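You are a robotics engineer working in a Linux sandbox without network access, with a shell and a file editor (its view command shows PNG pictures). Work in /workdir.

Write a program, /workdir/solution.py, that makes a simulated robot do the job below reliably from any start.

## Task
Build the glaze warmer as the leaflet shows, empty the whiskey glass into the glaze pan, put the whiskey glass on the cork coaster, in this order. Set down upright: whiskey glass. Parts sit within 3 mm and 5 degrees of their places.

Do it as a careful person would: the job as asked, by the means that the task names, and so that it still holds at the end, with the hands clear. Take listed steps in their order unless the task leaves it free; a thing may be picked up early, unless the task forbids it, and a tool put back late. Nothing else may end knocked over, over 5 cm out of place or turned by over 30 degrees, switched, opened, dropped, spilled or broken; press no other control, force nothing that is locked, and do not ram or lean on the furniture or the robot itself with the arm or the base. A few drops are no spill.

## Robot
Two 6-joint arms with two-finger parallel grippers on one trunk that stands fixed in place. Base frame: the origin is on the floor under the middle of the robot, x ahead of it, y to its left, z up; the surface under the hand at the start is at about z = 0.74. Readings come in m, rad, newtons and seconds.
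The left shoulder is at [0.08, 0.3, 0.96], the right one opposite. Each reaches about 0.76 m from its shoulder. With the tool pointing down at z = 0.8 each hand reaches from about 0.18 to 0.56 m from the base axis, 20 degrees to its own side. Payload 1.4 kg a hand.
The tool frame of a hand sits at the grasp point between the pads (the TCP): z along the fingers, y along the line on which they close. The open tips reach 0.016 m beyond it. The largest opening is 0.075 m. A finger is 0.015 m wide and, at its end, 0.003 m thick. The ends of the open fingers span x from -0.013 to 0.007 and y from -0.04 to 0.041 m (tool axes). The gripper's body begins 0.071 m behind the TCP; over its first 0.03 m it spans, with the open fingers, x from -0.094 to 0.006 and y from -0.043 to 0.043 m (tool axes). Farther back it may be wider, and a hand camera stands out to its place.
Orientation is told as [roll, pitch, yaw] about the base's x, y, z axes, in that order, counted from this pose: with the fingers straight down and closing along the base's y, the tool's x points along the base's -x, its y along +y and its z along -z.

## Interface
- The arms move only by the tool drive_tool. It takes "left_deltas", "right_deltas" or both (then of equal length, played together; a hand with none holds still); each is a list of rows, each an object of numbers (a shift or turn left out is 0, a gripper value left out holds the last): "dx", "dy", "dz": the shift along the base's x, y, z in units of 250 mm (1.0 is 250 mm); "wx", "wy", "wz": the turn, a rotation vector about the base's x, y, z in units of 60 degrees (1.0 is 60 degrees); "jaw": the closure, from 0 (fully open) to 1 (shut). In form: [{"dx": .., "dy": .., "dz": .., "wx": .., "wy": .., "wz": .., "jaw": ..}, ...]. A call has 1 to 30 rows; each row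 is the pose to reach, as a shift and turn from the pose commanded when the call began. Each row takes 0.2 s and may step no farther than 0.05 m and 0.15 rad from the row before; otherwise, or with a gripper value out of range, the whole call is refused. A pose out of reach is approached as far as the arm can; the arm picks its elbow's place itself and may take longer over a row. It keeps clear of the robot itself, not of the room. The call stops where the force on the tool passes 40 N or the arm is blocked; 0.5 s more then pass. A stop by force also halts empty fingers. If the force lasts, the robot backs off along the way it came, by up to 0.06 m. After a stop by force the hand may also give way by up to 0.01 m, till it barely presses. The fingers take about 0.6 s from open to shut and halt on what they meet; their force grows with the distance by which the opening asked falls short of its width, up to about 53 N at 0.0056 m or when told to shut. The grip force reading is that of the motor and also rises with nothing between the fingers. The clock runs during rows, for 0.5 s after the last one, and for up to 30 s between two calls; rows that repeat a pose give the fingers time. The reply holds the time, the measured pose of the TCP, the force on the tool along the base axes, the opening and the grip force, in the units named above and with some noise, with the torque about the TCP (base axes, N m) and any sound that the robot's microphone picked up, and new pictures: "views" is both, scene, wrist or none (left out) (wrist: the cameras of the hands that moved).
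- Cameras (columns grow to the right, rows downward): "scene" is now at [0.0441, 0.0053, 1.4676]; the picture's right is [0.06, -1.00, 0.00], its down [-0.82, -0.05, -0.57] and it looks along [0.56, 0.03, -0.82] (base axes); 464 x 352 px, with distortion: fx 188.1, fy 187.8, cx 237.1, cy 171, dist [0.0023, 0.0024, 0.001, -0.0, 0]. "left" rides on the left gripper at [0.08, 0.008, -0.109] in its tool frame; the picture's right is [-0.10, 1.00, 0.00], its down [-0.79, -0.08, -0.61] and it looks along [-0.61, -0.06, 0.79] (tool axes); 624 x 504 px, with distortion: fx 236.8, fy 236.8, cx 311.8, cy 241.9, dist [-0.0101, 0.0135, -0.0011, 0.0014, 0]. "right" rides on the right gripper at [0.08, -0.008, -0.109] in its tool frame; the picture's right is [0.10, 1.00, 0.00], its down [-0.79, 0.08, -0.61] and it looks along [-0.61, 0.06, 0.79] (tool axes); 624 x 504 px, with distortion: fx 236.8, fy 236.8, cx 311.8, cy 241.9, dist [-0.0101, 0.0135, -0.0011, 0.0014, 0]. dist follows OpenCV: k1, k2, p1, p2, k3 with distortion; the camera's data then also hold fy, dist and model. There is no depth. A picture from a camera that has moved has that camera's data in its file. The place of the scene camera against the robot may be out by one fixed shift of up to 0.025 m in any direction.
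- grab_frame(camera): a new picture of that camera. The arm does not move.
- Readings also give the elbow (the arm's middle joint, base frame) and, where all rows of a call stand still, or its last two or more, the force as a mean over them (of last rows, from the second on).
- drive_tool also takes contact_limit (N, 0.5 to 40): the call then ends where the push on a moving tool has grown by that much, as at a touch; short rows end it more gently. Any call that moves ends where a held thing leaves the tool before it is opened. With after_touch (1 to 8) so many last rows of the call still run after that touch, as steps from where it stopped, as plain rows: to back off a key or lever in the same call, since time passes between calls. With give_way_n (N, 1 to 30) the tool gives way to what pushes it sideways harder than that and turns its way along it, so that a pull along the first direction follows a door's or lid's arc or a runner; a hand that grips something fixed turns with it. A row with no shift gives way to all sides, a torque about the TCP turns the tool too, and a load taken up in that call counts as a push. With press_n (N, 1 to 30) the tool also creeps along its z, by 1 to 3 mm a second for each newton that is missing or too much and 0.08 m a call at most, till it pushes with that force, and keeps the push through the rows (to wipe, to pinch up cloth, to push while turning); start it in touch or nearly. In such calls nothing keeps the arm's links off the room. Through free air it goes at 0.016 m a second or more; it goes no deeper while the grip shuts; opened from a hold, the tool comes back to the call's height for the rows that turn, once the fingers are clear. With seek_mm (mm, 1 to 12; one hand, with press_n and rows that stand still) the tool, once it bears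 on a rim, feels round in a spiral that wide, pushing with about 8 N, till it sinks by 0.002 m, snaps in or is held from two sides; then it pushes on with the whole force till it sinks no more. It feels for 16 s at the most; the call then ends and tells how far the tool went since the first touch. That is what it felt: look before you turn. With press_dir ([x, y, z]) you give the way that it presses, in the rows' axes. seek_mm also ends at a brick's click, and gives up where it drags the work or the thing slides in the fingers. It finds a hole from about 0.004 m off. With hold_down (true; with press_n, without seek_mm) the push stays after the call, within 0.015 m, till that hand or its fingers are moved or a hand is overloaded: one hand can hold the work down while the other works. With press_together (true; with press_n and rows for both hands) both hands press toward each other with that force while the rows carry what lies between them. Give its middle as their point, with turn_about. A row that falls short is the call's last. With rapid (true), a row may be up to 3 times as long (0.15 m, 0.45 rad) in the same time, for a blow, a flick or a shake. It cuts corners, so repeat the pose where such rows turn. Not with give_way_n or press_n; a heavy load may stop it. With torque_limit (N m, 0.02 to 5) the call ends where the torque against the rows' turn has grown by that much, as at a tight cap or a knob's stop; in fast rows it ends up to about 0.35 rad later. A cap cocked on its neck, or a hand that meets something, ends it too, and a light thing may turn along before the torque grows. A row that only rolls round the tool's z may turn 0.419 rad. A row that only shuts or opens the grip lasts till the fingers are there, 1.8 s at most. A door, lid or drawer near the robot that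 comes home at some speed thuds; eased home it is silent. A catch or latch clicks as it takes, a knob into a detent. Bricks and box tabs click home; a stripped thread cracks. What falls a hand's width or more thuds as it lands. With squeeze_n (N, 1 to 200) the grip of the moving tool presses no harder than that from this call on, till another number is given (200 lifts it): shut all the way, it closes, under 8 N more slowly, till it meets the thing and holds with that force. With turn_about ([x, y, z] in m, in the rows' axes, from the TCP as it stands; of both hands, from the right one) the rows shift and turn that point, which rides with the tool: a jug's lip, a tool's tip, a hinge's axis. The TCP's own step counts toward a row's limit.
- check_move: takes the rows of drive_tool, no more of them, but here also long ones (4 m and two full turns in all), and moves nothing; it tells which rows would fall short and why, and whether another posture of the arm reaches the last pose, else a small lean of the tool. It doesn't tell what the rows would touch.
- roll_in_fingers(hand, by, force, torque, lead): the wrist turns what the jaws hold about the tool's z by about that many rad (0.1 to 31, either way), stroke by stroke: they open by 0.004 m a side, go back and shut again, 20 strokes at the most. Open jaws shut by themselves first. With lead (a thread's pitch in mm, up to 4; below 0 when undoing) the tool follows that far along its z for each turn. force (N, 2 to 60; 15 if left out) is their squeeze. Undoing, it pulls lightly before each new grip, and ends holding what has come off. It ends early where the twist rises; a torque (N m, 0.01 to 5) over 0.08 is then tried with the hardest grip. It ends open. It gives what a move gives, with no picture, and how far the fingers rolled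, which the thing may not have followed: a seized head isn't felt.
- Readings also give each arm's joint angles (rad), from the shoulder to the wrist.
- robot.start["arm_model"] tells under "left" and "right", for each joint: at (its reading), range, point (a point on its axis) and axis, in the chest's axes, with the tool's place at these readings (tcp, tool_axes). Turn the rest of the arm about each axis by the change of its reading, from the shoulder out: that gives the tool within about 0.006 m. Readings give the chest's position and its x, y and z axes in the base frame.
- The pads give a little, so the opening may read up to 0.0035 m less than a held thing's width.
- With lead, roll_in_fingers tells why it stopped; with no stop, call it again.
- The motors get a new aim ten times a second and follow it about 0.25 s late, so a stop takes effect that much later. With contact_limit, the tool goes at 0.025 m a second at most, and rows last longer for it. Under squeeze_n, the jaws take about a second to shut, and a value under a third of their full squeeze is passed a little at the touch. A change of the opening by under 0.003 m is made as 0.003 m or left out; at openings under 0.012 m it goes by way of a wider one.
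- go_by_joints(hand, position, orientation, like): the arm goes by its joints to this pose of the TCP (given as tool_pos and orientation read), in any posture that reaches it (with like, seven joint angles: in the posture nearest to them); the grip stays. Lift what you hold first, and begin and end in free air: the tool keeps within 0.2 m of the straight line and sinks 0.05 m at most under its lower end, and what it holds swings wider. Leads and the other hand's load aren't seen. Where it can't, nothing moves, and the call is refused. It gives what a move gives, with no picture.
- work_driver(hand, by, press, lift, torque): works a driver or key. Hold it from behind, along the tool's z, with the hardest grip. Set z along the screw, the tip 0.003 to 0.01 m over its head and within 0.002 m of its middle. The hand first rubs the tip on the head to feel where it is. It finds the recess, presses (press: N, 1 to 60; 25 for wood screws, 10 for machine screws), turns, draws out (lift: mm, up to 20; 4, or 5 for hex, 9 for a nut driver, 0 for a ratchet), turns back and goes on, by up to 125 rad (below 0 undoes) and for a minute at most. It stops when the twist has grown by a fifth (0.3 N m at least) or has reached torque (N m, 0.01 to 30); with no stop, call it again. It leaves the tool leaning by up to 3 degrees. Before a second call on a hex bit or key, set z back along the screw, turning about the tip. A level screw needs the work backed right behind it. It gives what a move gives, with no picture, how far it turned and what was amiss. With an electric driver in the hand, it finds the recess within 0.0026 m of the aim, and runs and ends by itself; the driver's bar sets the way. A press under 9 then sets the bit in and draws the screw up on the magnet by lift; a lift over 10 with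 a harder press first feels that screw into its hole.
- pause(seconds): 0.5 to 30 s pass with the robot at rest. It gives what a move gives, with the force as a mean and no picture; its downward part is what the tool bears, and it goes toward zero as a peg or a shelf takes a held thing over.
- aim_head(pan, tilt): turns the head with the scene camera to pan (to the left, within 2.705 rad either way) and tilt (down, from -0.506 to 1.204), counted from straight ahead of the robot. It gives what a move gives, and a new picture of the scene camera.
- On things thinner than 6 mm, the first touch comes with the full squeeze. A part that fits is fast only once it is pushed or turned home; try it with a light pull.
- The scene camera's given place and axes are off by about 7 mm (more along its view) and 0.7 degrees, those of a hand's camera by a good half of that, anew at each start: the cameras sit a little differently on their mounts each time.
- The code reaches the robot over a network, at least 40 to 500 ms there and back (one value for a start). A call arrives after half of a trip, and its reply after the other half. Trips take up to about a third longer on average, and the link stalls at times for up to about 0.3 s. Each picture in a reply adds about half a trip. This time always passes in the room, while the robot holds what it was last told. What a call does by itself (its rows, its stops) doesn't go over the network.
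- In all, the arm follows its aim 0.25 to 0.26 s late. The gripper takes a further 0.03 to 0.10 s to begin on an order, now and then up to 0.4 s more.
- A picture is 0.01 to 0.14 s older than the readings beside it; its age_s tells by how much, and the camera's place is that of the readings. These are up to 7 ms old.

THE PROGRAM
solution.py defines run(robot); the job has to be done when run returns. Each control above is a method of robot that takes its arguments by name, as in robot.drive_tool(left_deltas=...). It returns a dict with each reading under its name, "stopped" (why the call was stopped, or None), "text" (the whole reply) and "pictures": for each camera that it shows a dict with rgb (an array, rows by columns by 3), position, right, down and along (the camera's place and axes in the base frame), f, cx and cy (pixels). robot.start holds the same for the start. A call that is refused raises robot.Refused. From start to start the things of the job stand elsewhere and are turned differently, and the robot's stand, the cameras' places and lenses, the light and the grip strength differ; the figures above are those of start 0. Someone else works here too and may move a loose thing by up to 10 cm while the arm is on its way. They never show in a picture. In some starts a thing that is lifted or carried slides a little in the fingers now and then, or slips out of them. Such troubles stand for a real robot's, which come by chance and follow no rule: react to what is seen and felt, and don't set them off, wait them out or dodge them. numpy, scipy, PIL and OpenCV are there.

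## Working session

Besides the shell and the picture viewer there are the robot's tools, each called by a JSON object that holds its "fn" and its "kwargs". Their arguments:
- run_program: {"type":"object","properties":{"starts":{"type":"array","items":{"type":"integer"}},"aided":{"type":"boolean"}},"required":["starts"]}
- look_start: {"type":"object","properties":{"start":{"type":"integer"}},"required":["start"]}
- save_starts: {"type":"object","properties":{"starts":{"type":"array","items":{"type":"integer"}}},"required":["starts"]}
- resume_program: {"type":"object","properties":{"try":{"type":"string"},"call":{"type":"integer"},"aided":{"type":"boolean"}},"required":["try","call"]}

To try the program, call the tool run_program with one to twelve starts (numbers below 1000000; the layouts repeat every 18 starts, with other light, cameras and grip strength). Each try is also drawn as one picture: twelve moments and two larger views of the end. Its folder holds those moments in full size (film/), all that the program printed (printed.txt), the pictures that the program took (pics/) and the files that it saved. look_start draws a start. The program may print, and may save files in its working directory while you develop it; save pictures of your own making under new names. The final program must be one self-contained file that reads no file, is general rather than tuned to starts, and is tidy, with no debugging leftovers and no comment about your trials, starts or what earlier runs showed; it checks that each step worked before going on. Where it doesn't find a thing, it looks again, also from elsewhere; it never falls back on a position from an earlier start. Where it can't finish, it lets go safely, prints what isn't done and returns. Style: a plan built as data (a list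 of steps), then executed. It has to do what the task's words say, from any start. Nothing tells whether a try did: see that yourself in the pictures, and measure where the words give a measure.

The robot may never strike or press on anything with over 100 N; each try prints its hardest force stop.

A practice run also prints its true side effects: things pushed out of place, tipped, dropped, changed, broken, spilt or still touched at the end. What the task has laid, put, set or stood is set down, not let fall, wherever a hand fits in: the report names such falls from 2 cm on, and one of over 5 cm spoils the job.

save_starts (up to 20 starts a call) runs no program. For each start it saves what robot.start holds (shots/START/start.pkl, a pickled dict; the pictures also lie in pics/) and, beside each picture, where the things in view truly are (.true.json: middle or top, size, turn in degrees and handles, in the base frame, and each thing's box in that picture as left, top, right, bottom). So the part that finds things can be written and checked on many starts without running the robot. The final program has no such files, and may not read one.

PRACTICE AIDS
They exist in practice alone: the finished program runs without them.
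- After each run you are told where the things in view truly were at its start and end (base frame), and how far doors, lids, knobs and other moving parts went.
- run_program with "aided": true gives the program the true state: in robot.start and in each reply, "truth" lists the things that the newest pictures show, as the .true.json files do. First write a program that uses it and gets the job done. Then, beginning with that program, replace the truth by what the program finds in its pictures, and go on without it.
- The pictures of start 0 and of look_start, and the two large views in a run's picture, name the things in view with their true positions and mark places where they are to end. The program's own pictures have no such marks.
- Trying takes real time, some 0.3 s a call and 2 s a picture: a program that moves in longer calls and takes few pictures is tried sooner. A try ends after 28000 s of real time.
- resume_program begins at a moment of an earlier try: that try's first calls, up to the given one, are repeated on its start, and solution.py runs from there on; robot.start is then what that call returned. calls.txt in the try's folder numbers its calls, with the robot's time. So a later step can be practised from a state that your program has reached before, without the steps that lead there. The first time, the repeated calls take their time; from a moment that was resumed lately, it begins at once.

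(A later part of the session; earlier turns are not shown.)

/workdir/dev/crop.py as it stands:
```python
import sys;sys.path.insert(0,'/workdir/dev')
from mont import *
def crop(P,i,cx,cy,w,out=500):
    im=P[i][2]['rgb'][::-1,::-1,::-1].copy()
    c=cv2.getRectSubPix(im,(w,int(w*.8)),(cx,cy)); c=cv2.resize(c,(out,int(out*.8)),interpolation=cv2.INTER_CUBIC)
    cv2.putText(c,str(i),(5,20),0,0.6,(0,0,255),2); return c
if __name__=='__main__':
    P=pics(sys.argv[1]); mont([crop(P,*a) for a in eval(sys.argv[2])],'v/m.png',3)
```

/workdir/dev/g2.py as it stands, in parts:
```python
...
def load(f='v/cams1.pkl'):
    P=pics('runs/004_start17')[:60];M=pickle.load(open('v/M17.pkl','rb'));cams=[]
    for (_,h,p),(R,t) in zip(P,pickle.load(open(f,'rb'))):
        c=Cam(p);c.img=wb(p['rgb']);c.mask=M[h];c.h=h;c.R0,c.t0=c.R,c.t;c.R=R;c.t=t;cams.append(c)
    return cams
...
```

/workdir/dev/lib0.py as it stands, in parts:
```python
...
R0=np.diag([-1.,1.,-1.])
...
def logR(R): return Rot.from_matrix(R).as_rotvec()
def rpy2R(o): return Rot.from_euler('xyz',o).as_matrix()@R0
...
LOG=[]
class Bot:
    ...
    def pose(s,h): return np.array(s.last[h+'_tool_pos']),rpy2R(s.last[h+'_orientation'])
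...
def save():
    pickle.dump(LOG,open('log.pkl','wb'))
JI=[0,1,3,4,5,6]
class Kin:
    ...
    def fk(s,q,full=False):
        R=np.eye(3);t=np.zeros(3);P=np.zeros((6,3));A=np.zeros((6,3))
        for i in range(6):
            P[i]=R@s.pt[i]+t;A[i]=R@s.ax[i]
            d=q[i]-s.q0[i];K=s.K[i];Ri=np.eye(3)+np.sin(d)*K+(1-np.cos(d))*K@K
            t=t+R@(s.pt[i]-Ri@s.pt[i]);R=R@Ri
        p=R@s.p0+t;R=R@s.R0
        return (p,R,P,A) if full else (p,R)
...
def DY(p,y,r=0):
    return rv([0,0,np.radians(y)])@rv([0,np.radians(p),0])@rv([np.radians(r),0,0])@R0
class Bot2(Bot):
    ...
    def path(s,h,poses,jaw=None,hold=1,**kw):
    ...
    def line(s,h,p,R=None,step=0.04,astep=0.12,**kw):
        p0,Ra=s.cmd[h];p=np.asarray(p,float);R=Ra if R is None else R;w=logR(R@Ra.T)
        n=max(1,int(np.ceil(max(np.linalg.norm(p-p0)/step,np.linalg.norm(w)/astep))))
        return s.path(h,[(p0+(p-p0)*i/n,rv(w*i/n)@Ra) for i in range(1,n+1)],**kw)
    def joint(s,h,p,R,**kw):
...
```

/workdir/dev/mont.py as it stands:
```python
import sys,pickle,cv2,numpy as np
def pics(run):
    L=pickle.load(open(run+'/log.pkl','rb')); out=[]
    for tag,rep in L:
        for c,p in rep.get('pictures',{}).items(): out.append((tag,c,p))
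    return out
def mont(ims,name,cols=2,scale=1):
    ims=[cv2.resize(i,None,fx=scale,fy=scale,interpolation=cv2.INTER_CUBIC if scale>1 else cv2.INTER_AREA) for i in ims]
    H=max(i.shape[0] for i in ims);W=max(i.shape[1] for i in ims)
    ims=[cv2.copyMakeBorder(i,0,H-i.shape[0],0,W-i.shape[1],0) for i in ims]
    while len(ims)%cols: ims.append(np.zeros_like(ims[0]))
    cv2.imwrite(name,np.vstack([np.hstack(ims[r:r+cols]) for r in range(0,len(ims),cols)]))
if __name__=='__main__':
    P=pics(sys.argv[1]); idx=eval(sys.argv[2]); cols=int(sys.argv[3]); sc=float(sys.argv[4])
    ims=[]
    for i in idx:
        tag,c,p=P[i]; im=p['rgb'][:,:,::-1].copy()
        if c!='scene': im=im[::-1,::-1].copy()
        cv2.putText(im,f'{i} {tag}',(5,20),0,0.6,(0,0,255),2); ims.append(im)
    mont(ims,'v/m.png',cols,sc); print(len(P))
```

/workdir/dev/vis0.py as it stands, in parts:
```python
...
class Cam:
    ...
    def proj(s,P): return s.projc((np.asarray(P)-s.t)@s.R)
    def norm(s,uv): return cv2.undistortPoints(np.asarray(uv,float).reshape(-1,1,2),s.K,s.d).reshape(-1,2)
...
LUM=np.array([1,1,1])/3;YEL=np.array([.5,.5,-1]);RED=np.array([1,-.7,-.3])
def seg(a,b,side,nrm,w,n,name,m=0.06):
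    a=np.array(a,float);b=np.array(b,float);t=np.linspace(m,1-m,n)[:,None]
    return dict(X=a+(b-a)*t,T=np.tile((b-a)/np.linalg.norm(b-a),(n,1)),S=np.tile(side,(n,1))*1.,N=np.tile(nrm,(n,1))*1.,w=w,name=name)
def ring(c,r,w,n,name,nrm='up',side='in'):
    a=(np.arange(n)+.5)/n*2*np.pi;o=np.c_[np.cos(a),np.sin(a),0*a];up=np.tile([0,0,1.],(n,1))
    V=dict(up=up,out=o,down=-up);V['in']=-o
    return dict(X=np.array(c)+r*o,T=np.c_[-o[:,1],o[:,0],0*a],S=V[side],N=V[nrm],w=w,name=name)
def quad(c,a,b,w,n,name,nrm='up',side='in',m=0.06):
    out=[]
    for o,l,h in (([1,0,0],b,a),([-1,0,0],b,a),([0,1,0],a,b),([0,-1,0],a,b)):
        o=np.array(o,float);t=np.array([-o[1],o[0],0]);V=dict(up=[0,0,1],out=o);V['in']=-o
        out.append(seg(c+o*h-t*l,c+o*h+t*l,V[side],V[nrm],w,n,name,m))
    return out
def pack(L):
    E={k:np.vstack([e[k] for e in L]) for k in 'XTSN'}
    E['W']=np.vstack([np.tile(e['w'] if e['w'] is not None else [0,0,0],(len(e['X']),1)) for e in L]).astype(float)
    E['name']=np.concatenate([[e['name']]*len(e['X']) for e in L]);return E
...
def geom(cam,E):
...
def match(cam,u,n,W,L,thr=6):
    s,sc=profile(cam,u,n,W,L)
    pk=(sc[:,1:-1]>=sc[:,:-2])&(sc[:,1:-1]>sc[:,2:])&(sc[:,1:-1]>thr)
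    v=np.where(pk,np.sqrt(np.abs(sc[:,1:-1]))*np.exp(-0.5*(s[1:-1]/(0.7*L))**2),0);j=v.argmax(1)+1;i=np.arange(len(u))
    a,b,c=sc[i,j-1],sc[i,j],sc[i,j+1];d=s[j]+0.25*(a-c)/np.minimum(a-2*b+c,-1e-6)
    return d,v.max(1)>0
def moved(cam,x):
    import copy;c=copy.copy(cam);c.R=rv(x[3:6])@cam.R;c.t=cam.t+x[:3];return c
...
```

View /workdir/v/m.png

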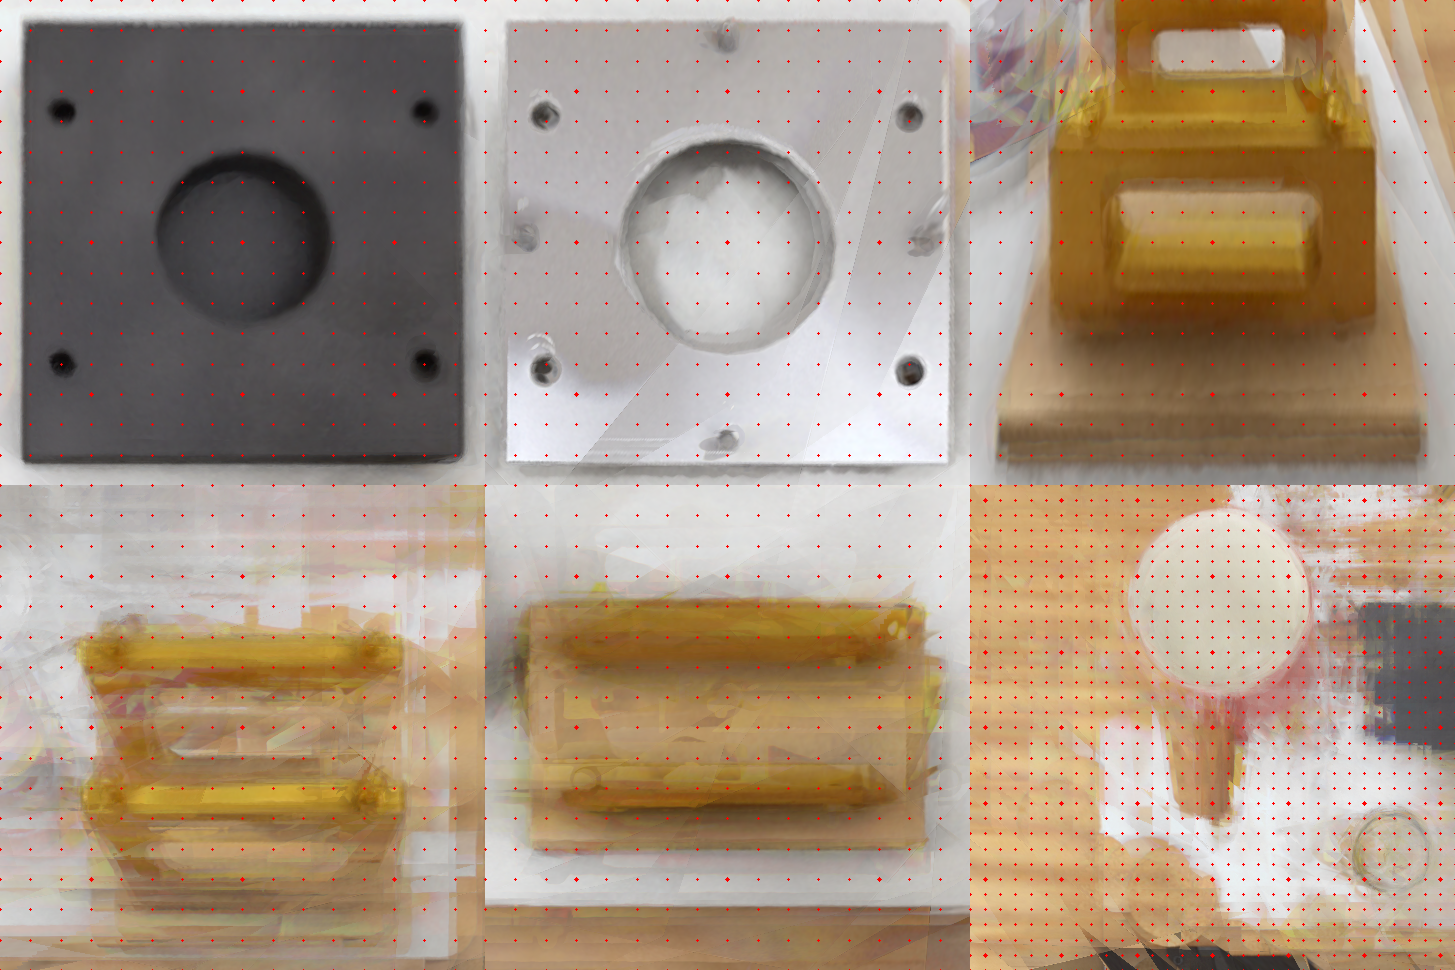

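```bash
cd /workdir; cat > dev/g3.py <<'EOF'
from g2 import *
import scipy.sparse as sp, scipy.sparse.linalg as spl
B=np.array([0.452,0.015,0])
S=dict(zb=.767,sb=.073,hx=.042,hy=.060,hr=.0045,rr=.029,rz=.758,bdx=-.06,bdy=0,bda=.17,bdb=.28,px=.01,py=-.185,pz=.772,ps=.073,phx=.042,phy=.06,phr=.005,pr=.035,
 f1=-.194,f2=-.146,fy=-.18,fl=.054,ft=.004,ftop=.829,fbot=.769,wl=.035,wtop=.814,wbot=.783,pegz=.837,pegr=.0036,pegy=.042,rkx=-.17,rky=-.18,rka=.04,rkb=.066,rkz=.765,
 cx=.317,cy=-.055,cr=.028,cz1=.762,cz2=.782,cz3=.789,cr3=.026,nx=.4635,ny=.2,nr=.0615,nri=.059,nz=.837,nr0=.058,gx=.289,gy=.082,gr=.027,gri=.024,gz=.832,kx=.241,ky=.227,kr=.042,kz=.758)
FIX=['bda','bdb']
def model(S):
    g=type('o',(),S);L=[];v=np.array
    L+=quad(B+[0,0,g.zb],g.sb,g.sb,None,20,'base')+quad(B+[0,0,.752],g.sb,g.sb,-LUM,20,'basebot','out','up')
    L+=quad(B+[g.bdx,g.bdy,.752],g.bda,g.bdb,-YEL,40,'board')
    for e in L[:4]+L[8:12]: e['sil']=1
    P=B+[g.px,g.py,g.pz]
    L+=quad(P,g.ps,g.ps,None,20,'plate')+[ring(P,g.pr,None,40,'phole')]
    L+=[ring(B+[0,0,g.zb],g.rr,-LUM,40,'recess','in'),ring(B+[0,0,g.rz],g.rr,-LUM,40,'recessb','in','up')]
    for a in(-1,1):
        for b in(-1,1):
            L+=[ring(B+[a*g.hx,b*g.hy,g.zb],g.hr,-LUM,10,'hole'),ring(P+[a*g.phx,b*g.phy,0],g.phr,-LUM,10,'phole2')]
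    for fx in(g.f1,g.f2):
        F=B+[fx,g.fy,0]
        for a in(-1,1):
            x=a*g.ft
            L+=[seg(F+[x,-g.fl,g.ftop],F+[x,g.fl,g.ftop],[-a,0,0],[0,0,1],None,16,'ftop'),seg(F+[x,-g.fl,g.fbot],F+[x,g.fl,g.fbot],[0,0,1],[a,0,0],None,16,'fbot'),
                seg(F+[x,-g.wl,g.wtop],F+[x,g.wl,g.wtop],[0,0,1],[a,0,0],None,10,'wtop',.15),seg(F+[x,-g.wl,g.wbot],F+[x,g.wl,g.wbot],[0,0,1],[a,0,0],None,10,'wbot',.15)]
            for b in(-1,1):
                L+=[seg(F+[x,b*g.fl,g.fbot],F+[x,b*g.fl,g.ftop],[0,-b,0],[a,0,0],None,10,'fend'),seg(F+[x,b*g.wl,g.wbot],F+[x,b*g.wl,g.wtop],[0,b,0],[a,0,0],None,4,'wend',.3)]
            L+=[ring(F+[0,a*g.pegy,g.pegz],g.pegr,None,8,'peg'),seg(F+[-g.ft,a*g.fl,g.ftop],F+[g.ft,a*g.fl,g.ftop],[0,-a,0],[0,0,1],None,2,'ftend',.3)]
    L+=quad(B+[g.rkx,g.rky,g.rkz],g.rka,g.rkb,None,14,'rack')
    L+=[ring([g.cx,g.cy,g.cz1],g.cr,-YEL,40,'can1','out','up'),ring([g.cx,g.cy,g.cz2],g.cr,-YEL,40,'can2','out','down'),ring([g.cx,g.cy,g.cz3],g.cr3,None,40,'can3','in')]
    L+=[ring([g.nx,g.ny,g.nz],g.nr,RED,60,'pan','in'),ring([g.nx,g.ny,g.nz],g.nri,-RED,60,'pani'),ring([g.nx,g.ny,.754],g.nr0,RED,60,'panb','out','up')]
    L+=[ring([g.gx,g.gy,g.gz],g.gr,-LUM,40,'glass'),ring([g.gx,g.gy,g.gz],g.gri,LUM,40,'glassi'),ring([g.kx,g.ky,g.kz],g.kr,None,40,'cork','in')]
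    return pack(L)
def hidden(cam,X,S):
    g=type('o',(),S);d=cam.t-X;hid=np.zeros(len(X),bool)
    def slab(o,d,lo,hi):
        with np.errstate(all='ignore'):a=(lo-o)/d;b=(hi-o)/d
        return np.minimum(a,b),np.maximum(a,b)
    bx=[(B+[-g.sb,-g.sb,.752],B+[g.sb,g.sb,g.rz]),(B+[g.px-g.ps,g.py-g.ps,g.pz-.004],B+[g.px+g.ps,g.py+g.ps,g.pz])]+[(B+[f-g.ft,g.fy-g.fl,g.fbot],B+[f+g.ft,g.fy+g.fl,g.ftop]) for f in(g.f1,g.f2)]
    for lo,hi in bx:
        a,b=slab(X,d,lo+.0007,hi-.0007);a=a.max(1);b=b.min(1);hid|=(a<b)&(a>0.02)&(a<1)
    for x,y,r,z in((g.cx,g.cy,g.cr,g.cz3),(g.nx,g.ny,g.nr,g.nz),(g.gx,g.gy,g.gr,g.gz)):
        o=X[:,:2]-[x,y];A=(d[:,:2]**2).sum(1);b_=(o*d[:,:2]).sum(1);D=b_**2-A*((o*o).sum(1)-(r+.002)**2);sq=np.sqrt(np.maximum(D,0))
        a,b=slab(X[:,2],d[:,2],.75,z+.002);a=np.maximum(a,(-b_-sq)/A);b=np.minimum(b,(-b_+sq)/A);hid|=(D>0)&(a<b)&(b>0)&(a<1)&(np.linalg.norm(o,axis=1)>r+.006)
    return hid
if __name__=='__main__':
  cams=load();keys=[k for k in S if k not in FIX];ns=len(keys)
  for L in (6,5,4,4,3,3,2,2,2,2):
    E=model(S);dX=np.array([(model({**S,k:S[k]+1e-5})['X']-E['X'])/1e-5 for k in keys])
    H=np.zeros((ns+6*len(cams),)*2);gv=np.zeros(len(H));stat={}
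    for ci,c in enumerate(cams):
        u,n,ok=geom(c,E);ok&=~hidden(c,E['X'],S)&(np.linalg.norm(E['X']-c.t,axis=1)<np.where(E['name']=='board',.7,.35))
        out=(E['S']*(c.t-E['X'])).sum(1)>0
        ok&=~(np.isin(E['name'],['base','board'])&~out)
        i=np.where(ok)[0];d,f=match(c,u[i],n[i],E['W'][i],L,4);i=i[f];r=-d[f];X=E['X'][i];nn=n[i]
        G=np.array([((c.proj(X+e*1e-5)-u[i])*nn).sum(1)/1e-5 for e in np.eye(3)]).T
        Jc=np.array([((moved(c,e*1e-5).proj(X)-u[i])*nn).sum(1)/1e-5 for e in np.eye(6)]).T
        J=np.c_[np.einsum('kij,ij->ik',dX[:,i],G),Jc];w=1/(1+(r/(L/3))**2)**2
        ix=np.r_[:ns,ns+6*ci:ns+6*ci+6];H[np.ix_(ix,ix)]+=J.T@(J*w[:,None]);gv[ix]+=J.T@(r*w)
        for nm,rr in zip(E['name'][i],r):stat.setdefault(nm,[]).append(rr)
    x=-np.linalg.solve(H+np.eye(len(H))*1e4,gv)*1.3
    for k,v in zip(keys,x):S[k]+=v
    cams=[moved(c,x[ns+6*i:ns+6*i+6]) for i,c in enumerate(cams)]
  print({k:round(float(v)*1000,1) for k,v in S.items()});print({str(k):(len(v),round(float(np.median(np.abs(v))),2)) for k,v in stat.items()})
  pickle.dump([(c.R,c.t) for c in cams],open('v/cams2.pkl','wb'));pickle.dump(S,open('v/S.pkl','wb'))
  E=model(S);ims=[]
  for i,cx,cy,w in [(28,330,380,200),(24,320,380,160),(16,100,310,220),(10,380,350,260),(48,280,370,240),(36,520,400,240)]:
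    c=cams[i];sc=500/w;im=cv2.resize(c.p['rgb'][:,:,::-1],None,fx=sc,fy=sc,interpolation=cv2.INTER_CUBIC);u,n,ok=geom(c,E);ok&=~hidden(c,E['X'],S)
    for p in (u[ok]+.5)*sc-.5: cv2.circle(im,tuple((p*16).astype(int)),16,(0,255,0),-1,cv2.LINE_AA,4)
    ims.append(cv2.getRectSubPix(im[::-1,::-1].copy(),(500,400),(cx*sc,cy*sc)))
  mont(ims,'v/m.png',3,1)
EOF
cd dev; ln -sfn ../runs runs; ln -sfn ../v v; cd ..; time python3 dev/g3.py 2>&1 | tail -3
```

```text
{'zb': 769.0, 'sb': 72.4, 'hx': 42.0, 'hy': 60.1, 'hr': 4.2, 'rr': 28.5, 'rz': 758.8, 'bdx': -60.5, 'bdy': 0.1, 'bda': 170.0, 'bdb': 280.0, 'px': 9.9, 'py': -185.3, 'pz': 770.8, 'ps': 73.8, 'phx': 42.1, 'phy': 60.2, 'phr': 4.4, 'pr': 35.2, 'f1': -194.7, 'f2': -146.6, 'fy': -180.3, 'fl': 54.0, 'ft': 4.0, 'ftop': 827.9, 'fbot': 765.5, 'wl': 36.0, 'wtop': 813.2, 'wbot': 780.9, 'pegz': 835.5, 'pegr': 3.9, 'pegy': 42.1, 'rkx': -170.4, 'rky': -180.4, 'rka': 40.3, 'rkb': 65.0, 'rkz': 766.0, 'cx': 316.6, 'cy': -55.2, 'cr': 28.3, 'cz1': 767.1, 'cz2': 786.6, 'cz3': 792.5, 'cr3': 26.9, 'nx': 462.1, 'ny': 200.3, 'nr': 63.3, 'nri': 60.5, 'nz': 830.2, 'nr0': 58.8, 'gx': 288.5, 'gy': 82.1, 'gr': 26.9, 'gri': 24.6, 'gz': 832.1, 'kx': 240.5, 'ky': 227.2, 'kr': 42.0, 'kz': 757.2}
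{'base': (1113, 0.16), 'basebot': (661, 0.66), 'board': (3174, 0.11), 'recess': (570, 0.14), 'recessb': (474, 0.19), 'hole': (1053, 0.25), 'ftop': (1181, 0.17), 'peg': (633, 0.29), 'ftend': (151, 0.66), 'fbot': (415, 0.39), 'wtop': (308, 0.12), 'fend': (574, 0.13), 'wend': (252, 0.17), 'rack': (742, 0.2), 'can1': (400, 0.33), 'can2': (415, 0.24), 'can3': (574, 0.31), 'pan': (439, 0.67), 'pani': (1188, 0.23), 'panb': (446, 0.2), 'glass': (1012, 0.36), 'glassi': (952, 0.27), 'plate': (1292, 0.45), 'phole': (679, 0.55), 'phole2': (629, 0.39), 'wbot': (286, 0.12), 'cork': (154, 0.25)}
real	0m5.385s
user	0m8.642s
sys	0m0.343s
```

View /workdir/v/m.png

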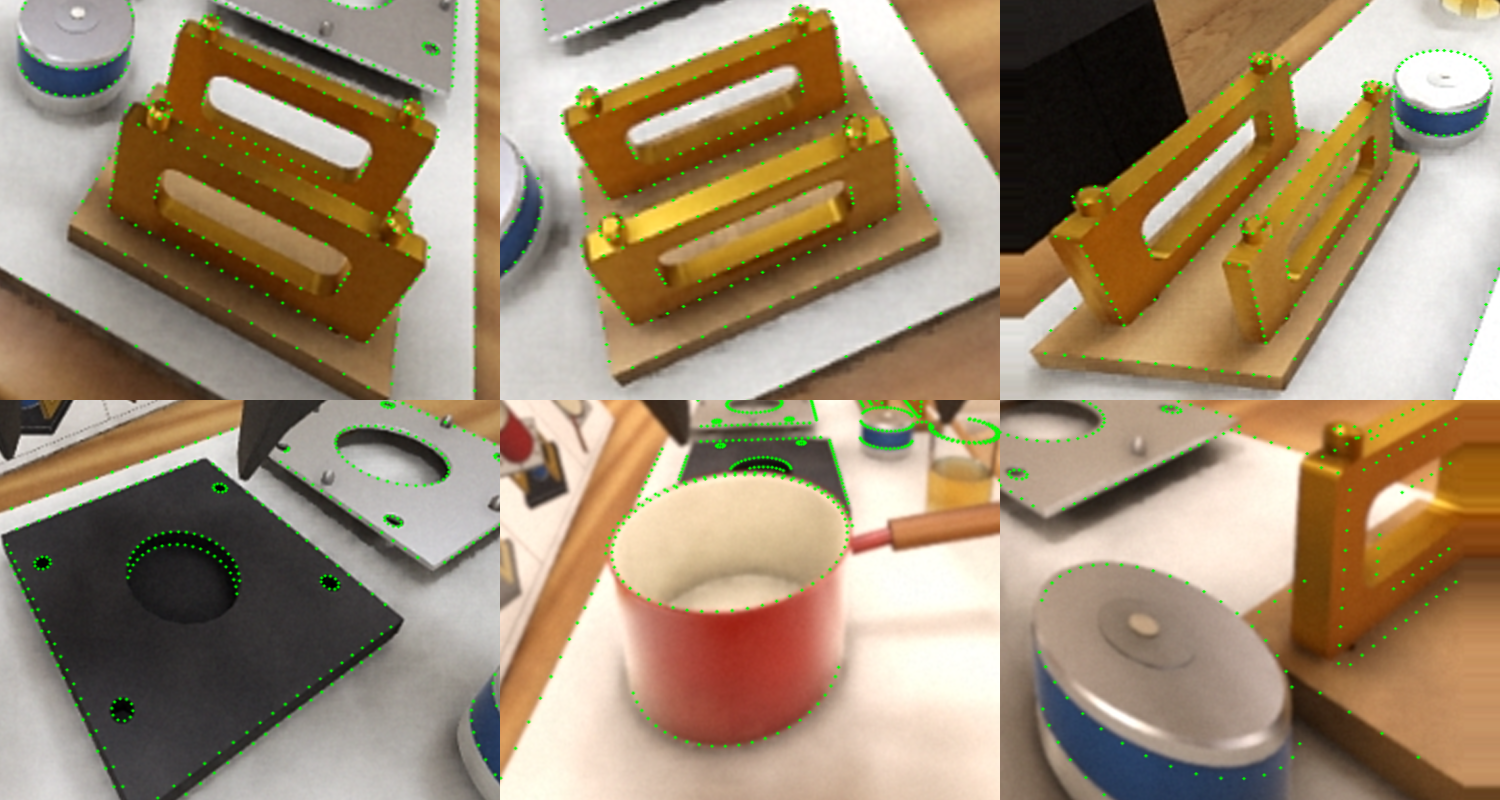

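```bash
cd /workdir
cat > dev/k1.py <<'EOF'
from g2 import *
from scipy.optimize import least_squares
cams=load('v/cams2.pkl')
L=pickle.load(open('runs/004_start17/log.pkl','rb'));st=L[-1][1]
reps=[];prev=st
for t,r in L[:-1]:
    if r['pictures']: reps.append((r,prev))
    prev=r
for h in('right','left'):
    k=Kin(st['arm_model'][h]);A=[];y=[];Q=[];DQ=[];TQ=[];WW=[]
    for c,(r,pv) in zip(cams,reps):
        if c.h!=h:continue
        q=np.array(r[h+'_joint angles'])[JI];p,R,P,Ax=k.fk(q,True)
        J=np.vstack([np.cross(Ax,c.t0-P).T,Ax.T]);M=np.zeros((6,6));M[:3,:3]=R;M[3:,3:]=R
        dq=q-np.array(pv[h+'_joint angles'])[JI]
        ms=[(0.5*(P[1]+P[2]),1.3),(0.5*(P[2]+P[3]),1.0),(P[4],0.45),(P[5],0.4),(P[5]+R[:,2]*.04,0.6)];st_=[1,2,3,4,5]
        tq=np.array([sum(np.cross(x-P[j],[0,0,-9.81*m])@Ax[j] for (x,m),s in zip(ms,st_) if s>=j) for j in range(6)])
        A.append((J,M));y.append(np.r_[c.t-c.t0,logR(c.R@c.R0.T)]);Q.append(q);DQ.append(dq);TQ.append(tq)
    y=np.array(y);W=np.r_[[1]*3,[.25]*3]
    for name,f in dict(off=lambda i:np.c_[A[i][0],A[i][1]],grav=lambda i:np.c_[A[i][0],A[i][1],A[i][0]*TQ[i]*.1],
        back=lambda i:np.c_[A[i][0],A[i][1],A[i][0]*TQ[i]*.1,A[i][0]*np.tanh(DQ[i]/.03)],
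        gain=lambda i:np.c_[A[i][0],A[i][1],A[i][0]*TQ[i]*.1,A[i][0]*np.tanh(DQ[i]/.03),A[i][0]*(Q[i]-k.q0)],
        base=lambda i:np.c_[A[i][0],A[i][1],A[i][0]*TQ[i]*.1,A[i][0]*np.tanh(DQ[i]/.03),np.r_[np.eye(3),np.zeros((3,3))]]).items():
        X=np.vstack([f(i)*W[:,None] for i in range(len(y))]);Y=(y*W).ravel()
        o=least_squares(lambda x:np.r_[(X@x-Y)/.001,x/.05],np.zeros(X.shape[1]),loss='soft_l1');r=(X@o.x-Y).reshape(-1,6)/W
        print(h,name,'med mm',(np.median(np.abs(r[:,:3]),0)*1e3).round(2),'deg',np.degrees(np.median(np.abs(r[:,3:]),0)).round(2));print('   ',(o.x*1000).round(1).tolist())
EOF
python3 dev/k1.py
```

```text
right off med mm [1.95 0.94 1.56] deg [0.16 0.19 0.19]
    [22.4, -8.4, 18.3, -33.3, 36.6, -38.4, 6.6, 2.2, -6.3, 6.7, -3.8, -26.1]
right grav med mm [1.58 0.95 0.96] deg [0.2  0.18 0.17]
    [22.8, -28.3, 27.4, -31.6, 37.3, -37.6, 6.9, 2.1, -5.3, 5.7, -1.9, -26.2, -0.0, 22.0, -24.1, 85.2, -25.4, 0.0]
right back med mm [1.86 1.13 0.77] deg [0.19 0.21 0.07]
    [22.8, -28.3, 43.5, -35.3, 37.6, -38.6, 6.7, 2.2, -6.3, 5.4, -2.3, -25.0, -0.0, 25.0, -50.9, 83.4, -19.4, 0.0, -2.2, -2.0, 0.9, 1.1, -0.8, -1.2]
right gain med mm [2.01 1.04 0.81] deg [0.16 0.19 0.1 ]
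    [23.8, -39.3, 61.4, -42.6, 37.9, -37.6, 6.9, 2.3, -7.1, 4.9, -1.4, -25.4, -0.0, 37.6, -81.1, 223.3, 1.5, 0.0, -2.2, -1.4, 1.6, -1.9, -1.2, -0.5, -1.8, -12.4, -3.7, 20.8, 3.2, -1.9]
right base med mm [1.12 0.42 0.84] deg [0.12 0.13 0.1 ]
    [8.8, -11.6, 2.3, -18.5, 36.2, -45.7, 6.6, -0.9, -3.9, 3.3, -2.9, -30.9, 0.0, 15.0, -22.9, 70.3, -43.6, 0.0, -2.2, -0.3, 2.1, 1.5, -0.3, -0.9, -7.8, 4.1, -1.5]
left off med mm [0.58 0.74 0.8 ] deg [0.14 0.19 0.08]
    [-7.0, 10.8, -10.8, 24.9, 9.4, 11.4, -0.3, 0.7, -1.2, -3.4, -4.6, -2.1]
left grav med mm [0.56 0.76 0.49] deg [0.16 0.14 0.09]
    [-7.5, 10.9, -61.9, 27.4, 10.3, 10.6, -0.1, 0.4, -0.2, -2.2, -4.9, -2.8, -0.0, -0.6, 92.5, 16.2, -31.1, -0.0]
left back med mm [0.41 0.54 0.59] deg [0.11 0.12 0.08]
    [-7.9, 12.5, -51.4, 28.6, 9.9, 9.0, 0.2, 0.1, -0.5, -2.3, -6.7, -4.0, 0.0, 0.7, 66.0, 26.9, -25.0, -0.0, -2.3, 1.0, 4.4, 2.9, -2.7, -0.7]
left gain med mm [0.45 0.57 0.56] deg [0.14 0.09 0.03]
    [-6.3, -8.3, -42.7, 26.5, 10.6, 8.3, 0.5, -0.0, -1.0, -1.7, -5.4, -4.7, -0.0, 25.5, 49.3, 18.8, 0.0, 0.0, -2.0, 1.1, 4.2, 3.3, -2.8, -0.1, -2.9, -18.2, 1.3, -2.5, 5.2, -2.1]
left base med mm [0.46 0.46 0.43] deg [0.15 0.12 0.07]
    [-3.7, -1.6, -28.0, 23.7, 10.0, 8.7, 0.6, -1.0, -1.6, -3.4, -6.7, -8.4, 0.0, 6.6, 45.9, 41.2, -22.0, -0.0, -2.0, -0.8, 1.3, 0.7, -2.0, -0.8, 3.4, 0.4, -1.0]
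```

```bash
cd /workdir
cat > dev/e3.py <<'EOF'
def run(robot):
    b=Bot2(robot)
    for h,y in(('right',-0.1),('left',0.1)):
        home=b.cmd[h]
        b.joint(h,[0.45,y,1.12],DY(-75,0))
        for j in (0,0.3,0.6,0.88,1.0,0):
            b.path(h,[b.cmd[h]]*4,jaw=j,views='wrist');print(h,j,b.last[h+'_opening'],b.last[h+'_grasp_force'],b.last['time_s'])
        b.joint(h,*home)
    if robot.start['right_tool_pos'][0]>0:
        h='right';b.joint(h,[0.55,-0.05,0.9],DY(-38,0));p0=b.pose(h)[0];c0=b.cmd[h][0]
        for ax in range(3):
            for d in (1,2,3,4,3,2,1,0,-1,-2,-1,0):
                b.line(h,c0+np.eye(3)[ax]*d*.001,hold=0);print(ax,d,((b.pose(h)[0]-c0)*1000).round(1),np.degrees(logR(b.pose(h)[1]@DY(-38,0).T)).round(2),b.last[h+'_contact_force'])
    LOG.append(('start',robot.start))
    save()
EOF
cat dev/lib0.py dev/e3.py > solution.py
```

```text
(no output)
```

{"fn": "run_program", "kwargs": {"starts": [2]}}

```text
start 2: the program ran to its end; ended at 65 s after 53 calls; force stops 0; side effects: none; picture: runs/005_start2/film.png
truly, at the start (base frame, m): fuel can middle [0.382, -0.097, 0.772], turned -17.0 degrees; side frame middle [0.408, -0.265, 0.797], turned 0.0 degrees; side frame middle [0.456, -0.265, 0.797], turned 0.0 degrees; top plate middle [0.612, -0.27, 0.774], turned -90.0 degrees; glaze pan middle [0.568, 0.1, 0.794], turned -180.0 degrees; whiskey glass middle [0.407, -0.004, 0.792], turned -85.0 degrees; cork coaster middle [0.4, 0.117, 0.755], turned -4.0 degrees; white prep board middle [0.542, -0.085, 0.754], turned -90.0 degrees; warmer base middle [0.602, -0.085, 0.76], turned -90.0 degrees
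truly, at the end (base frame, m): fuel can middle [0.382, -0.097, 0.772], turned -17.0 degrees; side frame middle [0.408, -0.265, 0.797], turned 0.0 degrees; side frame middle [0.456, -0.265, 0.797], turned 0.0 degrees; top plate middle [0.612, -0.27, 0.774], turned -90.0 degrees; glaze pan middle [0.568, 0.1, 0.794], turned -180.0 degrees; whiskey glass middle [0.407, -0.004, 0.792], turned -85.0 degrees; cork coaster middle [0.4, 0.117, 0.755], turned -4.0 degrees; warmer base middle [0.602, -0.085, 0.76], turned -90.0 degrees; white prep board middle [0.542, -0.085, 0.754], turned -90.0 degrees; glaze warmer leaflet middle [0.862, -0.105, 0.873], turned -95.0 degrees
right 0 0.0749 0.0 4.9
right 0.3 0.053 0.1 6.7
right 0.6 0.0299 0.2 8.6
right 0.88 0.0099 0.1 10.4
right 1.0 0.0 45.3 12.0
right 0 0.0746 0.1 14.0
left 0 0.0749 0.1 22.3
left 0.3 0.053 0.1 24.1
left 0.6 0.0299 0.1 25.9
left 0.88 0.0099 0.0 27.7
left 1.0 0.0 45.0 29.5
left 0 0.0749 0.1 31.5
0 1 [ 0.5 -1.2  0.7] [0.14 0.13 0.22] [-0.6, 0.1, -0.6]
0 2 [2.1 0.1 1.4] [0.18 0.01 0.26] [-1.1, -1.2, -0.2]
0 3 [2.6 0.4 1.4] [0.18 0.01 0.26] [0.0, -0.1, 0.7]
0 4 [ 3.2 -0.3  1.6] [0.18 0.01 0.14] [-0.3, -1.6, -0.3]
0 3 [3.4 0.3 1.2] [0.27 0.01 0.33] [0.1, -0.4, -0.5]
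0 2 [2.6 0.4 0.5] [0.18 0.13 0.26] [-0.1, 0.0, -0.6]
0 1 [ 1.9 -0.1 -0.5] [0.09 0.18 0.3 ] [0.1, 0.1, -1.1]
0 0 [ 0.6 -0.4 -2.4] [-0.    0.41  0.23] [1.4, 1.6, 0.7]
0 -1 [-0.4 -0.8 -3.9] [-0.18  0.59  0.15] [0.1, -1.0, 0.5]
0 -2 [-1.7 -0.8 -3.9] [-0.18  0.59  0.15] [0.8, 0.5, -0.3]
0 -1 [-1.7 -0.9 -4. ] [-0.18  0.59  0.15] [0.5, 0.8, -0.2]
0 0 [-1.2 -1.2 -3.8] [-0.18  0.59  0.15] [-0.2, 0.0, -1.1]
1 1 [-1.1 -0.2 -3. ] [-0.09  0.47  0.1 ] [-0.8, -0.9, 0.1]
1 2 [-0.4  0.6 -1.4] [-0.    0.3   0.11] [-1.0, -2.4, 0.2]
1 3 [-0.5  1.4 -1.1] [0.09 0.3  0.18] [-0.6, -0.3, 0.1]
1 4 [-0.1  2.3 -0.1] [0.09 0.18 0.18] [0.2, 0.3, -0.1]
1 3 [-0.1  2.3  0. ] [0.09 0.18 0.18] [-0.7, -0.9, 0.2]
1 2 [0. 2. 0.] [0.09 0.18 0.07] [-0.7, -0.1, -0.1]
1 1 [ 0.1  1.2 -0.5] [0.09 0.18 0.07] [-0.8, 0.0, 1.0]
1 0 [ 0.1  0.1 -1. ] [ 0.05  0.18 -0.08] [1.8, 0.4, -0.4]
1 -1 [-0.6 -0.1 -2.2] [0.   0.41 0.  ] [0.5, 0.4, -0.4]
1 -2 [-1.3 -1.  -3.3] [-0.09  0.47 -0.07] [0.2, 0.1, 0.4]
1 -1 [-1.  -0.2 -3.2] [-0.09  0.47 -0.07] [-1.6, -1.3, -1.0]
1 0 [-1.   0.  -2.9] [-0.09  0.41 -0.07] [-1.2, 0.2, 0.9]
2 1 [ 0.  -0.5 -1.5] [ 0.    0.3  -0.11] [-1.1, 0.1, 0.3]
2 2 [ 0.   0.1 -0.7] [ 0.    0.3  -0.11] [-1.3, 0.0, 0.1]
2 3 [-0.7  0.2 -0.6] [0.  0.3 0. ] [0.2, 0.4, -0.4]
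2 4 [0.  0.2 0.6] [0.  0.3 0. ] [-0.9, 0.4, 0.0]
2 3 [0.  0.2 0.7] [0.  0.3 0. ] [-0.7, -0.3, 0.0]
2 2 [ 0.2 -0.1  0.9] [0.  0.3 0. ] [0.8, 0.2, -0.1]
2 1 [-0.2  0.4  0.2] [0.  0.3 0. ] [0.3, 0.1, -0.7]
2 0 [-0.9  0.  -1.5] [-0.09  0.41 -0.07] [-0.2, 0.0, -0.6]
2 -1 [-0.8  0.  -1.6] [-0.09  0.41 -0.07] [-0.1, 0.1, -0.4]
2 -2 [-0.4  0.2 -1.5] [0.  0.3 0. ] [1.0, 0.3, -0.3]
2 -1 [-0.4  0.2 -1.5] [0.  0.3 0. ] [0.6, -0.5, -0.1]
2 0 [-0.2  0.2 -1.4] [0.  0.3 0. ] [-1.8, 0.2, 0.4]
```

```bash
cd /workdir; python3 - <<'EOF'
import sys;sys.path.insert(0,'dev')
from mont import *
P=pics('runs/005_start2');ims=[]
for i in (0,6,2,9):
    im=P[i][2]['rgb'][170:420,70:560,::-1];im=(255*(im/255.)**0.6).astype(np.uint8)
    im=cv2.resize(im,None,fx=1.6,fy=1.6,interpolation=cv2.INTER_CUBIC)
    for x in range(100,560,50):cv2.putText(im,str(x),(int((x-70+.5)*1.6),12),0,.35,(0,0,255));cv2.line(im,(int((x-70+.5)*1.6),0),(int((x-70+.5)*1.6),20),(0,0,255))
    for y in range(200,420,50):cv2.putText(im,str(y),(0,int((y-170+.5)*1.6)),0,.35,(0,0,255));cv2.line(im,(0,int((y-170+.5)*1.6)),(20,int((y-170+.5)*1.6)),(0,0,255))
    ims.append(im)
mont(ims,'v/m.png',2)
EOF
```

```text
(no output)
```

View /workdir/v/m.png

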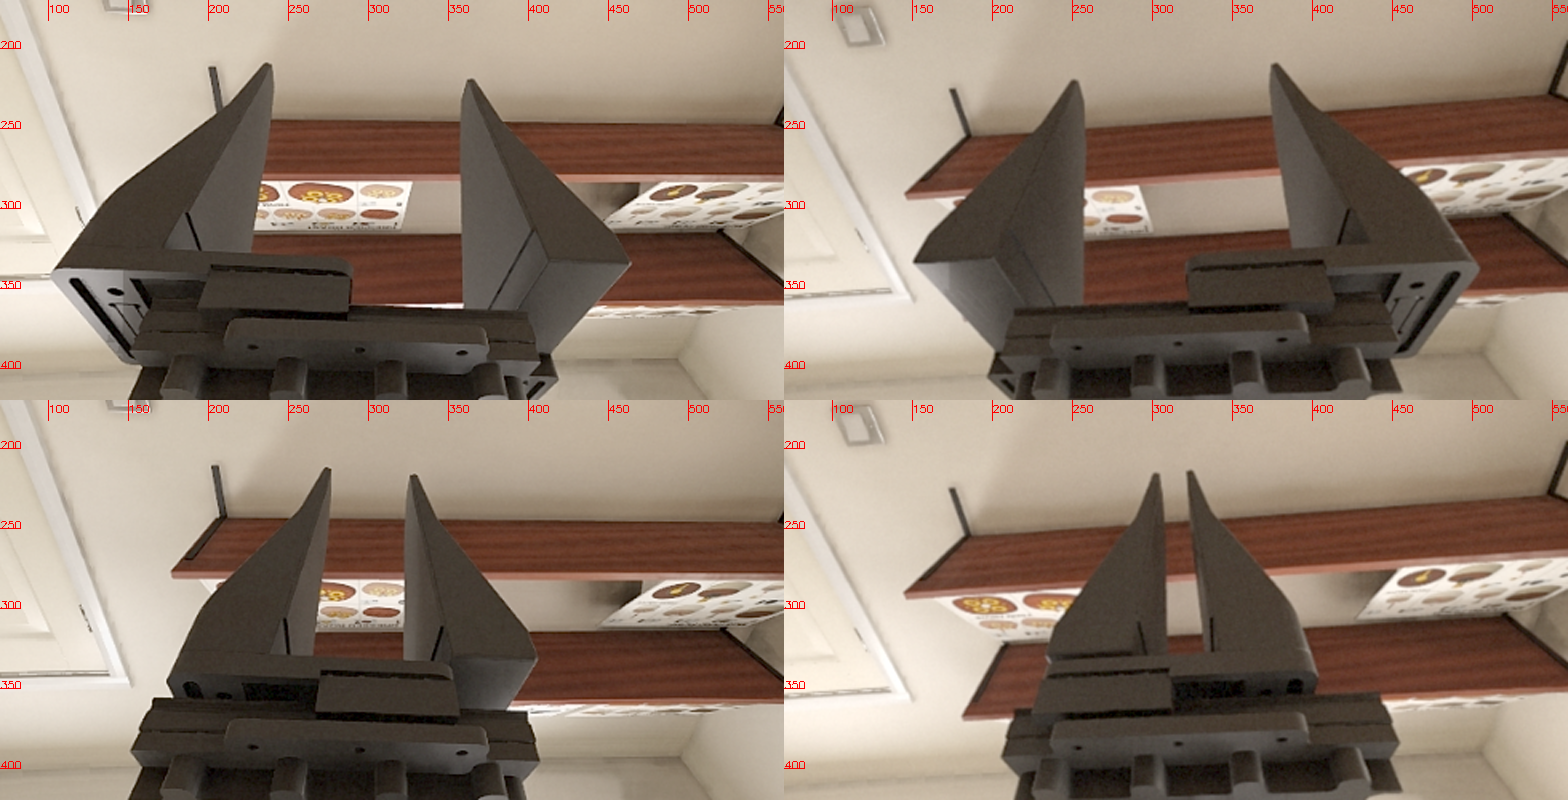

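{"fn": "save_starts", "kwargs": {"starts": [18,19,20,21,22,23,24,25,26,27,28,29,30,31,32,33,34,35,36,37]}}

```text
shots/18: start.pkl, pics/000_scene.true.json, pics/000_right.true.json, pics/000_left.true.json
shots/19: start.pkl, pics/000_scene.true.json, pics/000_right.true.json, pics/000_left.true.json
shots/20: start.pkl, pics/000_scene.true.json, pics/000_right.true.json, pics/000_left.true.json
shots/21: start.pkl, pics/000_scene.true.json, pics/000_right.true.json, pics/000_left.true.json
shots/22: start.pkl, pics/000_scene.true.json, pics/000_right.true.json, pics/000_left.true.json
shots/23: start.pkl, pics/000_scene.true.json, pics/000_right.true.json, pics/000_left.true.json
shots/24: start.pkl, pics/000_scene.true.json, pics/000_right.true.json, pics/000_left.true.json
shots/25: start.pkl, pics/000_scene.true.json, pics/000_right.true.json, pics/000_left.true.json
shots/26: start.pkl, pics/000_scene.true.json, pics/000_right.true.json, pics/000_left.true.json
shots/27: start.pkl, pics/000_scene.true.json, pics/000_right.true.json, pics/000_left.true.json
shots/28: start.pkl, pics/000_scene.true.json, pics/000_right.true.json, pics/000_left.true.json
shots/29: start.pkl, pics/000_scene.true.json, pics/000_right.true.json, pics/000_left.true.json
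shots/30: start.pkl, pics/000_scene.true.json, pics/000_right.true.json, pics/000_left.true.json
shots/31: start.pkl, pics/000_scene.true.json, pics/000_right.true.json, pics/000_left.true.json
shots/32: start.pkl, pics/000_scene.true.json, pics/000_right.true.json, pics/000_left.true.json
shots/33: start.pkl, pics/000_scene.true.json, pics/000_right.true.json, pics/000_left.true.json
shots/34: start.pkl, pics/000_scene.true.json, pics/000_right.true.json, pics/000_left.true.json
shots/35: start.pkl, pics/000_scene.true.json, pics/000_right.true.json, pics/000_left.true.json
shots/36: start.pkl, pics/000_scene.true.json, pics/000_right.true.json, pics/000_left.true.json
shots/37: start.pkl, pics/000_scene.true.json, pics/000_right.true.json, pics/000_left.true.json
```

{"fn": "save_starts", "kwargs": {"starts": [38,39,40,41,42,43,44,45,46,47,48,49,50,51,52,53,54,55,56,57]}}

```text
shots/38: start.pkl, pics/000_scene.true.json, pics/000_right.true.json, pics/000_left.true.json
shots/39: start.pkl, pics/000_scene.true.json, pics/000_right.true.json, pics/000_left.true.json
shots/40: start.pkl, pics/000_scene.true.json, pics/000_right.true.json, pics/000_left.true.json
shots/41: start.pkl, pics/000_scene.true.json, pics/000_right.true.json, pics/000_left.true.json
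shots/42: start.pkl, pics/000_scene.true.json, pics/000_right.true.json, pics/000_left.true.json
shots/43: start.pkl, pics/000_scene.true.json, pics/000_right.true.json, pics/000_left.true.json
shots/44: start.pkl, pics/000_scene.true.json, pics/000_right.true.json, pics/000_left.true.json
shots/45: start.pkl, pics/000_scene.true.json, pics/000_right.true.json, pics/000_left.true.json
shots/46: start.pkl, pics/000_scene.true.json, pics/000_right.true.json, pics/000_left.true.json
shots/47: start.pkl, pics/000_scene.true.json, pics/000_right.true.json, pics/000_left.true.json
shots/48: start.pkl, pics/000_scene.true.json, pics/000_right.true.json, pics/000_left.true.json
shots/49: start.pkl, pics/000_scene.true.json, pics/000_right.true.json, pics/000_left.true.json
shots/50: start.pkl, pics/000_scene.true.json, pics/000_right.true.json, pics/000_left.true.json
shots/51: start.pkl, pics/000_scene.true.json, pics/000_right.true.json, pics/000_left.true.json
shots/52: start.pkl, pics/000_scene.true.json, pics/000_right.true.json, pics/000_left.true.json
shots/53: start.pkl, pics/000_scene.true.json, pics/000_right.true.json, pics/000_left.true.json
shots/54: start.pkl, pics/000_scene.true.json, pics/000_right.true.json, pics/000_left.true.json
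shots/55: start.pkl, pics/000_scene.true.json, pics/000_right.true.json, pics/000_left.true.json
shots/56: start.pkl, pics/000_scene.true.json, pics/000_right.true.json, pics/000_left.true.json
shots/57: start.pkl, pics/000_scene.true.json, pics/000_right.true.json, pics/000_left.true.json
```

```bash
cd /workdir; python3 - <<'EOF'
import sys;sys.path.insert(0,'dev')
from vis0 import *
import json
for s in list(range(10))+[18,19,36,37]:
    d=pickle.load(open(f'shots/{s}/start.pkl','rb'));h='left'
    c=Cam(d['pictures'][h]);R=rpy2R(d[h+'_orientation']);p=np.array(d[h+'_tool_pos'])
    print(s,((c.t-p)@R).round(4),(c.R[:,2]@R).round(3),c.f,c.c,c.d[:2],'| scene',d['pictures']['scene']['position'],d['pictures']['scene']['f'],d['head pan, tilt'])
mx=0
for s in range(18,58):
    a=json.load(open(f'shots/{s}/pics/000_scene.true.json'))['things'];b=json.load(open(f'shots/{s%18}/pics/000_scene.true.json'))['things']
    for n in('fuel can','glaze pan','whiskey glass','cork coaster','warmer base'):
        x=[o for o in a if o['name']==n][0];y=[o for o in b if o['name']==n][0]
        mx=max(mx,np.abs(np.array(x['centre'])-y['centre']).max())
print(mx)
EOF
```

```text
0 [ 0.0797  0.0085 -0.1098] [-0.61 -0.06  0.79] [236.8 236.8] [311.8 241.9] [-0.0101  0.0135] | scene [0.0441 0.0053 1.4676] 188.1 [0.058, 0.969]
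1 [ 0.0808  0.0083 -0.1099] [-0.609 -0.058  0.791] [236.8 236.8] [311.8 241.9] [-0.0101  0.0135] | scene [ 0.0512 -0.0042  1.4754] 214.3 [-0.044, 0.887]
2 [ 0.0814  0.0079 -0.1099] [-0.61  -0.062  0.79 ] [236.8 236.8] [311.8 241.9] [-0.0101  0.0135] | scene [ 0.049  -0.0075  1.473 ] 212.5 [-0.079, 0.911]
3 [ 0.0811  0.009  -0.1093] [-0.609 -0.06   0.791] [236.8 236.8] [311.8 241.9] [-0.0101  0.0135] | scene [ 0.0384 -0.0015  1.4619] 212.3 [-0.017, 1.035]
4 [ 0.0805  0.0079 -0.1096] [-0.61  -0.061  0.79 ] [236.8 236.8] [311.8 241.9] [-0.0101  0.0135] | scene [0.0372 0.0001 1.4608] 202.5 [0.002, 1.047]
5 [ 0.0803  0.0069 -0.11  ] [-0.61  -0.061  0.79 ] [236.8 236.8] [311.8 241.9] [-0.0101  0.0135] | scene [0.0385 0.006  1.4621] 244.3 [0.072, 1.031]
6 [ 0.0801  0.0086 -0.1097] [-0.609 -0.06   0.791] [236.8 236.8] [311.8 241.9] [-0.0101  0.0135] | scene [0.0438 0.0075 1.4674] 209.8 [0.084, 0.972]
7 [ 0.0791  0.0078 -0.11  ] [-0.61  -0.059  0.791] [236.8 236.8] [311.8 241.9] [-0.0101  0.0135] | scene [0.0426 0.0152 1.4671] 191.5 [0.169, 0.976]
8 [ 0.0797  0.007  -0.1101] [-0.61  -0.059  0.79 ] [236.8 236.8] [311.8 241.9] [-0.0101  0.0135] | scene [ 0.0364 -0.0074  1.4604] 245.3 [-0.089, 1.052]
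9 [ 0.0789  0.0081 -0.1102] [-0.609 -0.06   0.791] [236.8 236.8] [311.8 241.9] [-0.0101  0.0135] | scene [ 0.0439 -0.0147  1.4685] 222.9 [-0.162, 0.96]
18 [ 0.0803  0.0067 -0.1101] [-0.61  -0.061  0.79 ] [236.8 236.8] [311.8 241.9] [-0.0101  0.0135] | scene [0.0318 0.0169 1.4578] 208.3 [0.213, 1.084]
19 [ 0.08    0.009  -0.1098] [-0.61  -0.059  0.79 ] [236.8 236.8] [311.8 241.9] [-0.0101  0.0135] | scene [ 0.0386 -0.0127  1.4629] 223.2 [-0.148, 1.023]
36 [ 0.0795  0.0092 -0.1101] [-0.609 -0.059  0.791] [236.8 236.8] [311.8 241.9] [-0.0101  0.0135] | scene [0.0351 0.0098 1.4594] 206.2 [0.12, 1.065]
37 [ 0.0806  0.007  -0.11  ] [-0.608 -0.058  0.792] [236.8 236.8] [311.8 241.9] [-0.0101  0.0135] | scene [ 0.0442 -0.0391  1.4768] 190.4 [-0.41, 0.873]
0
```

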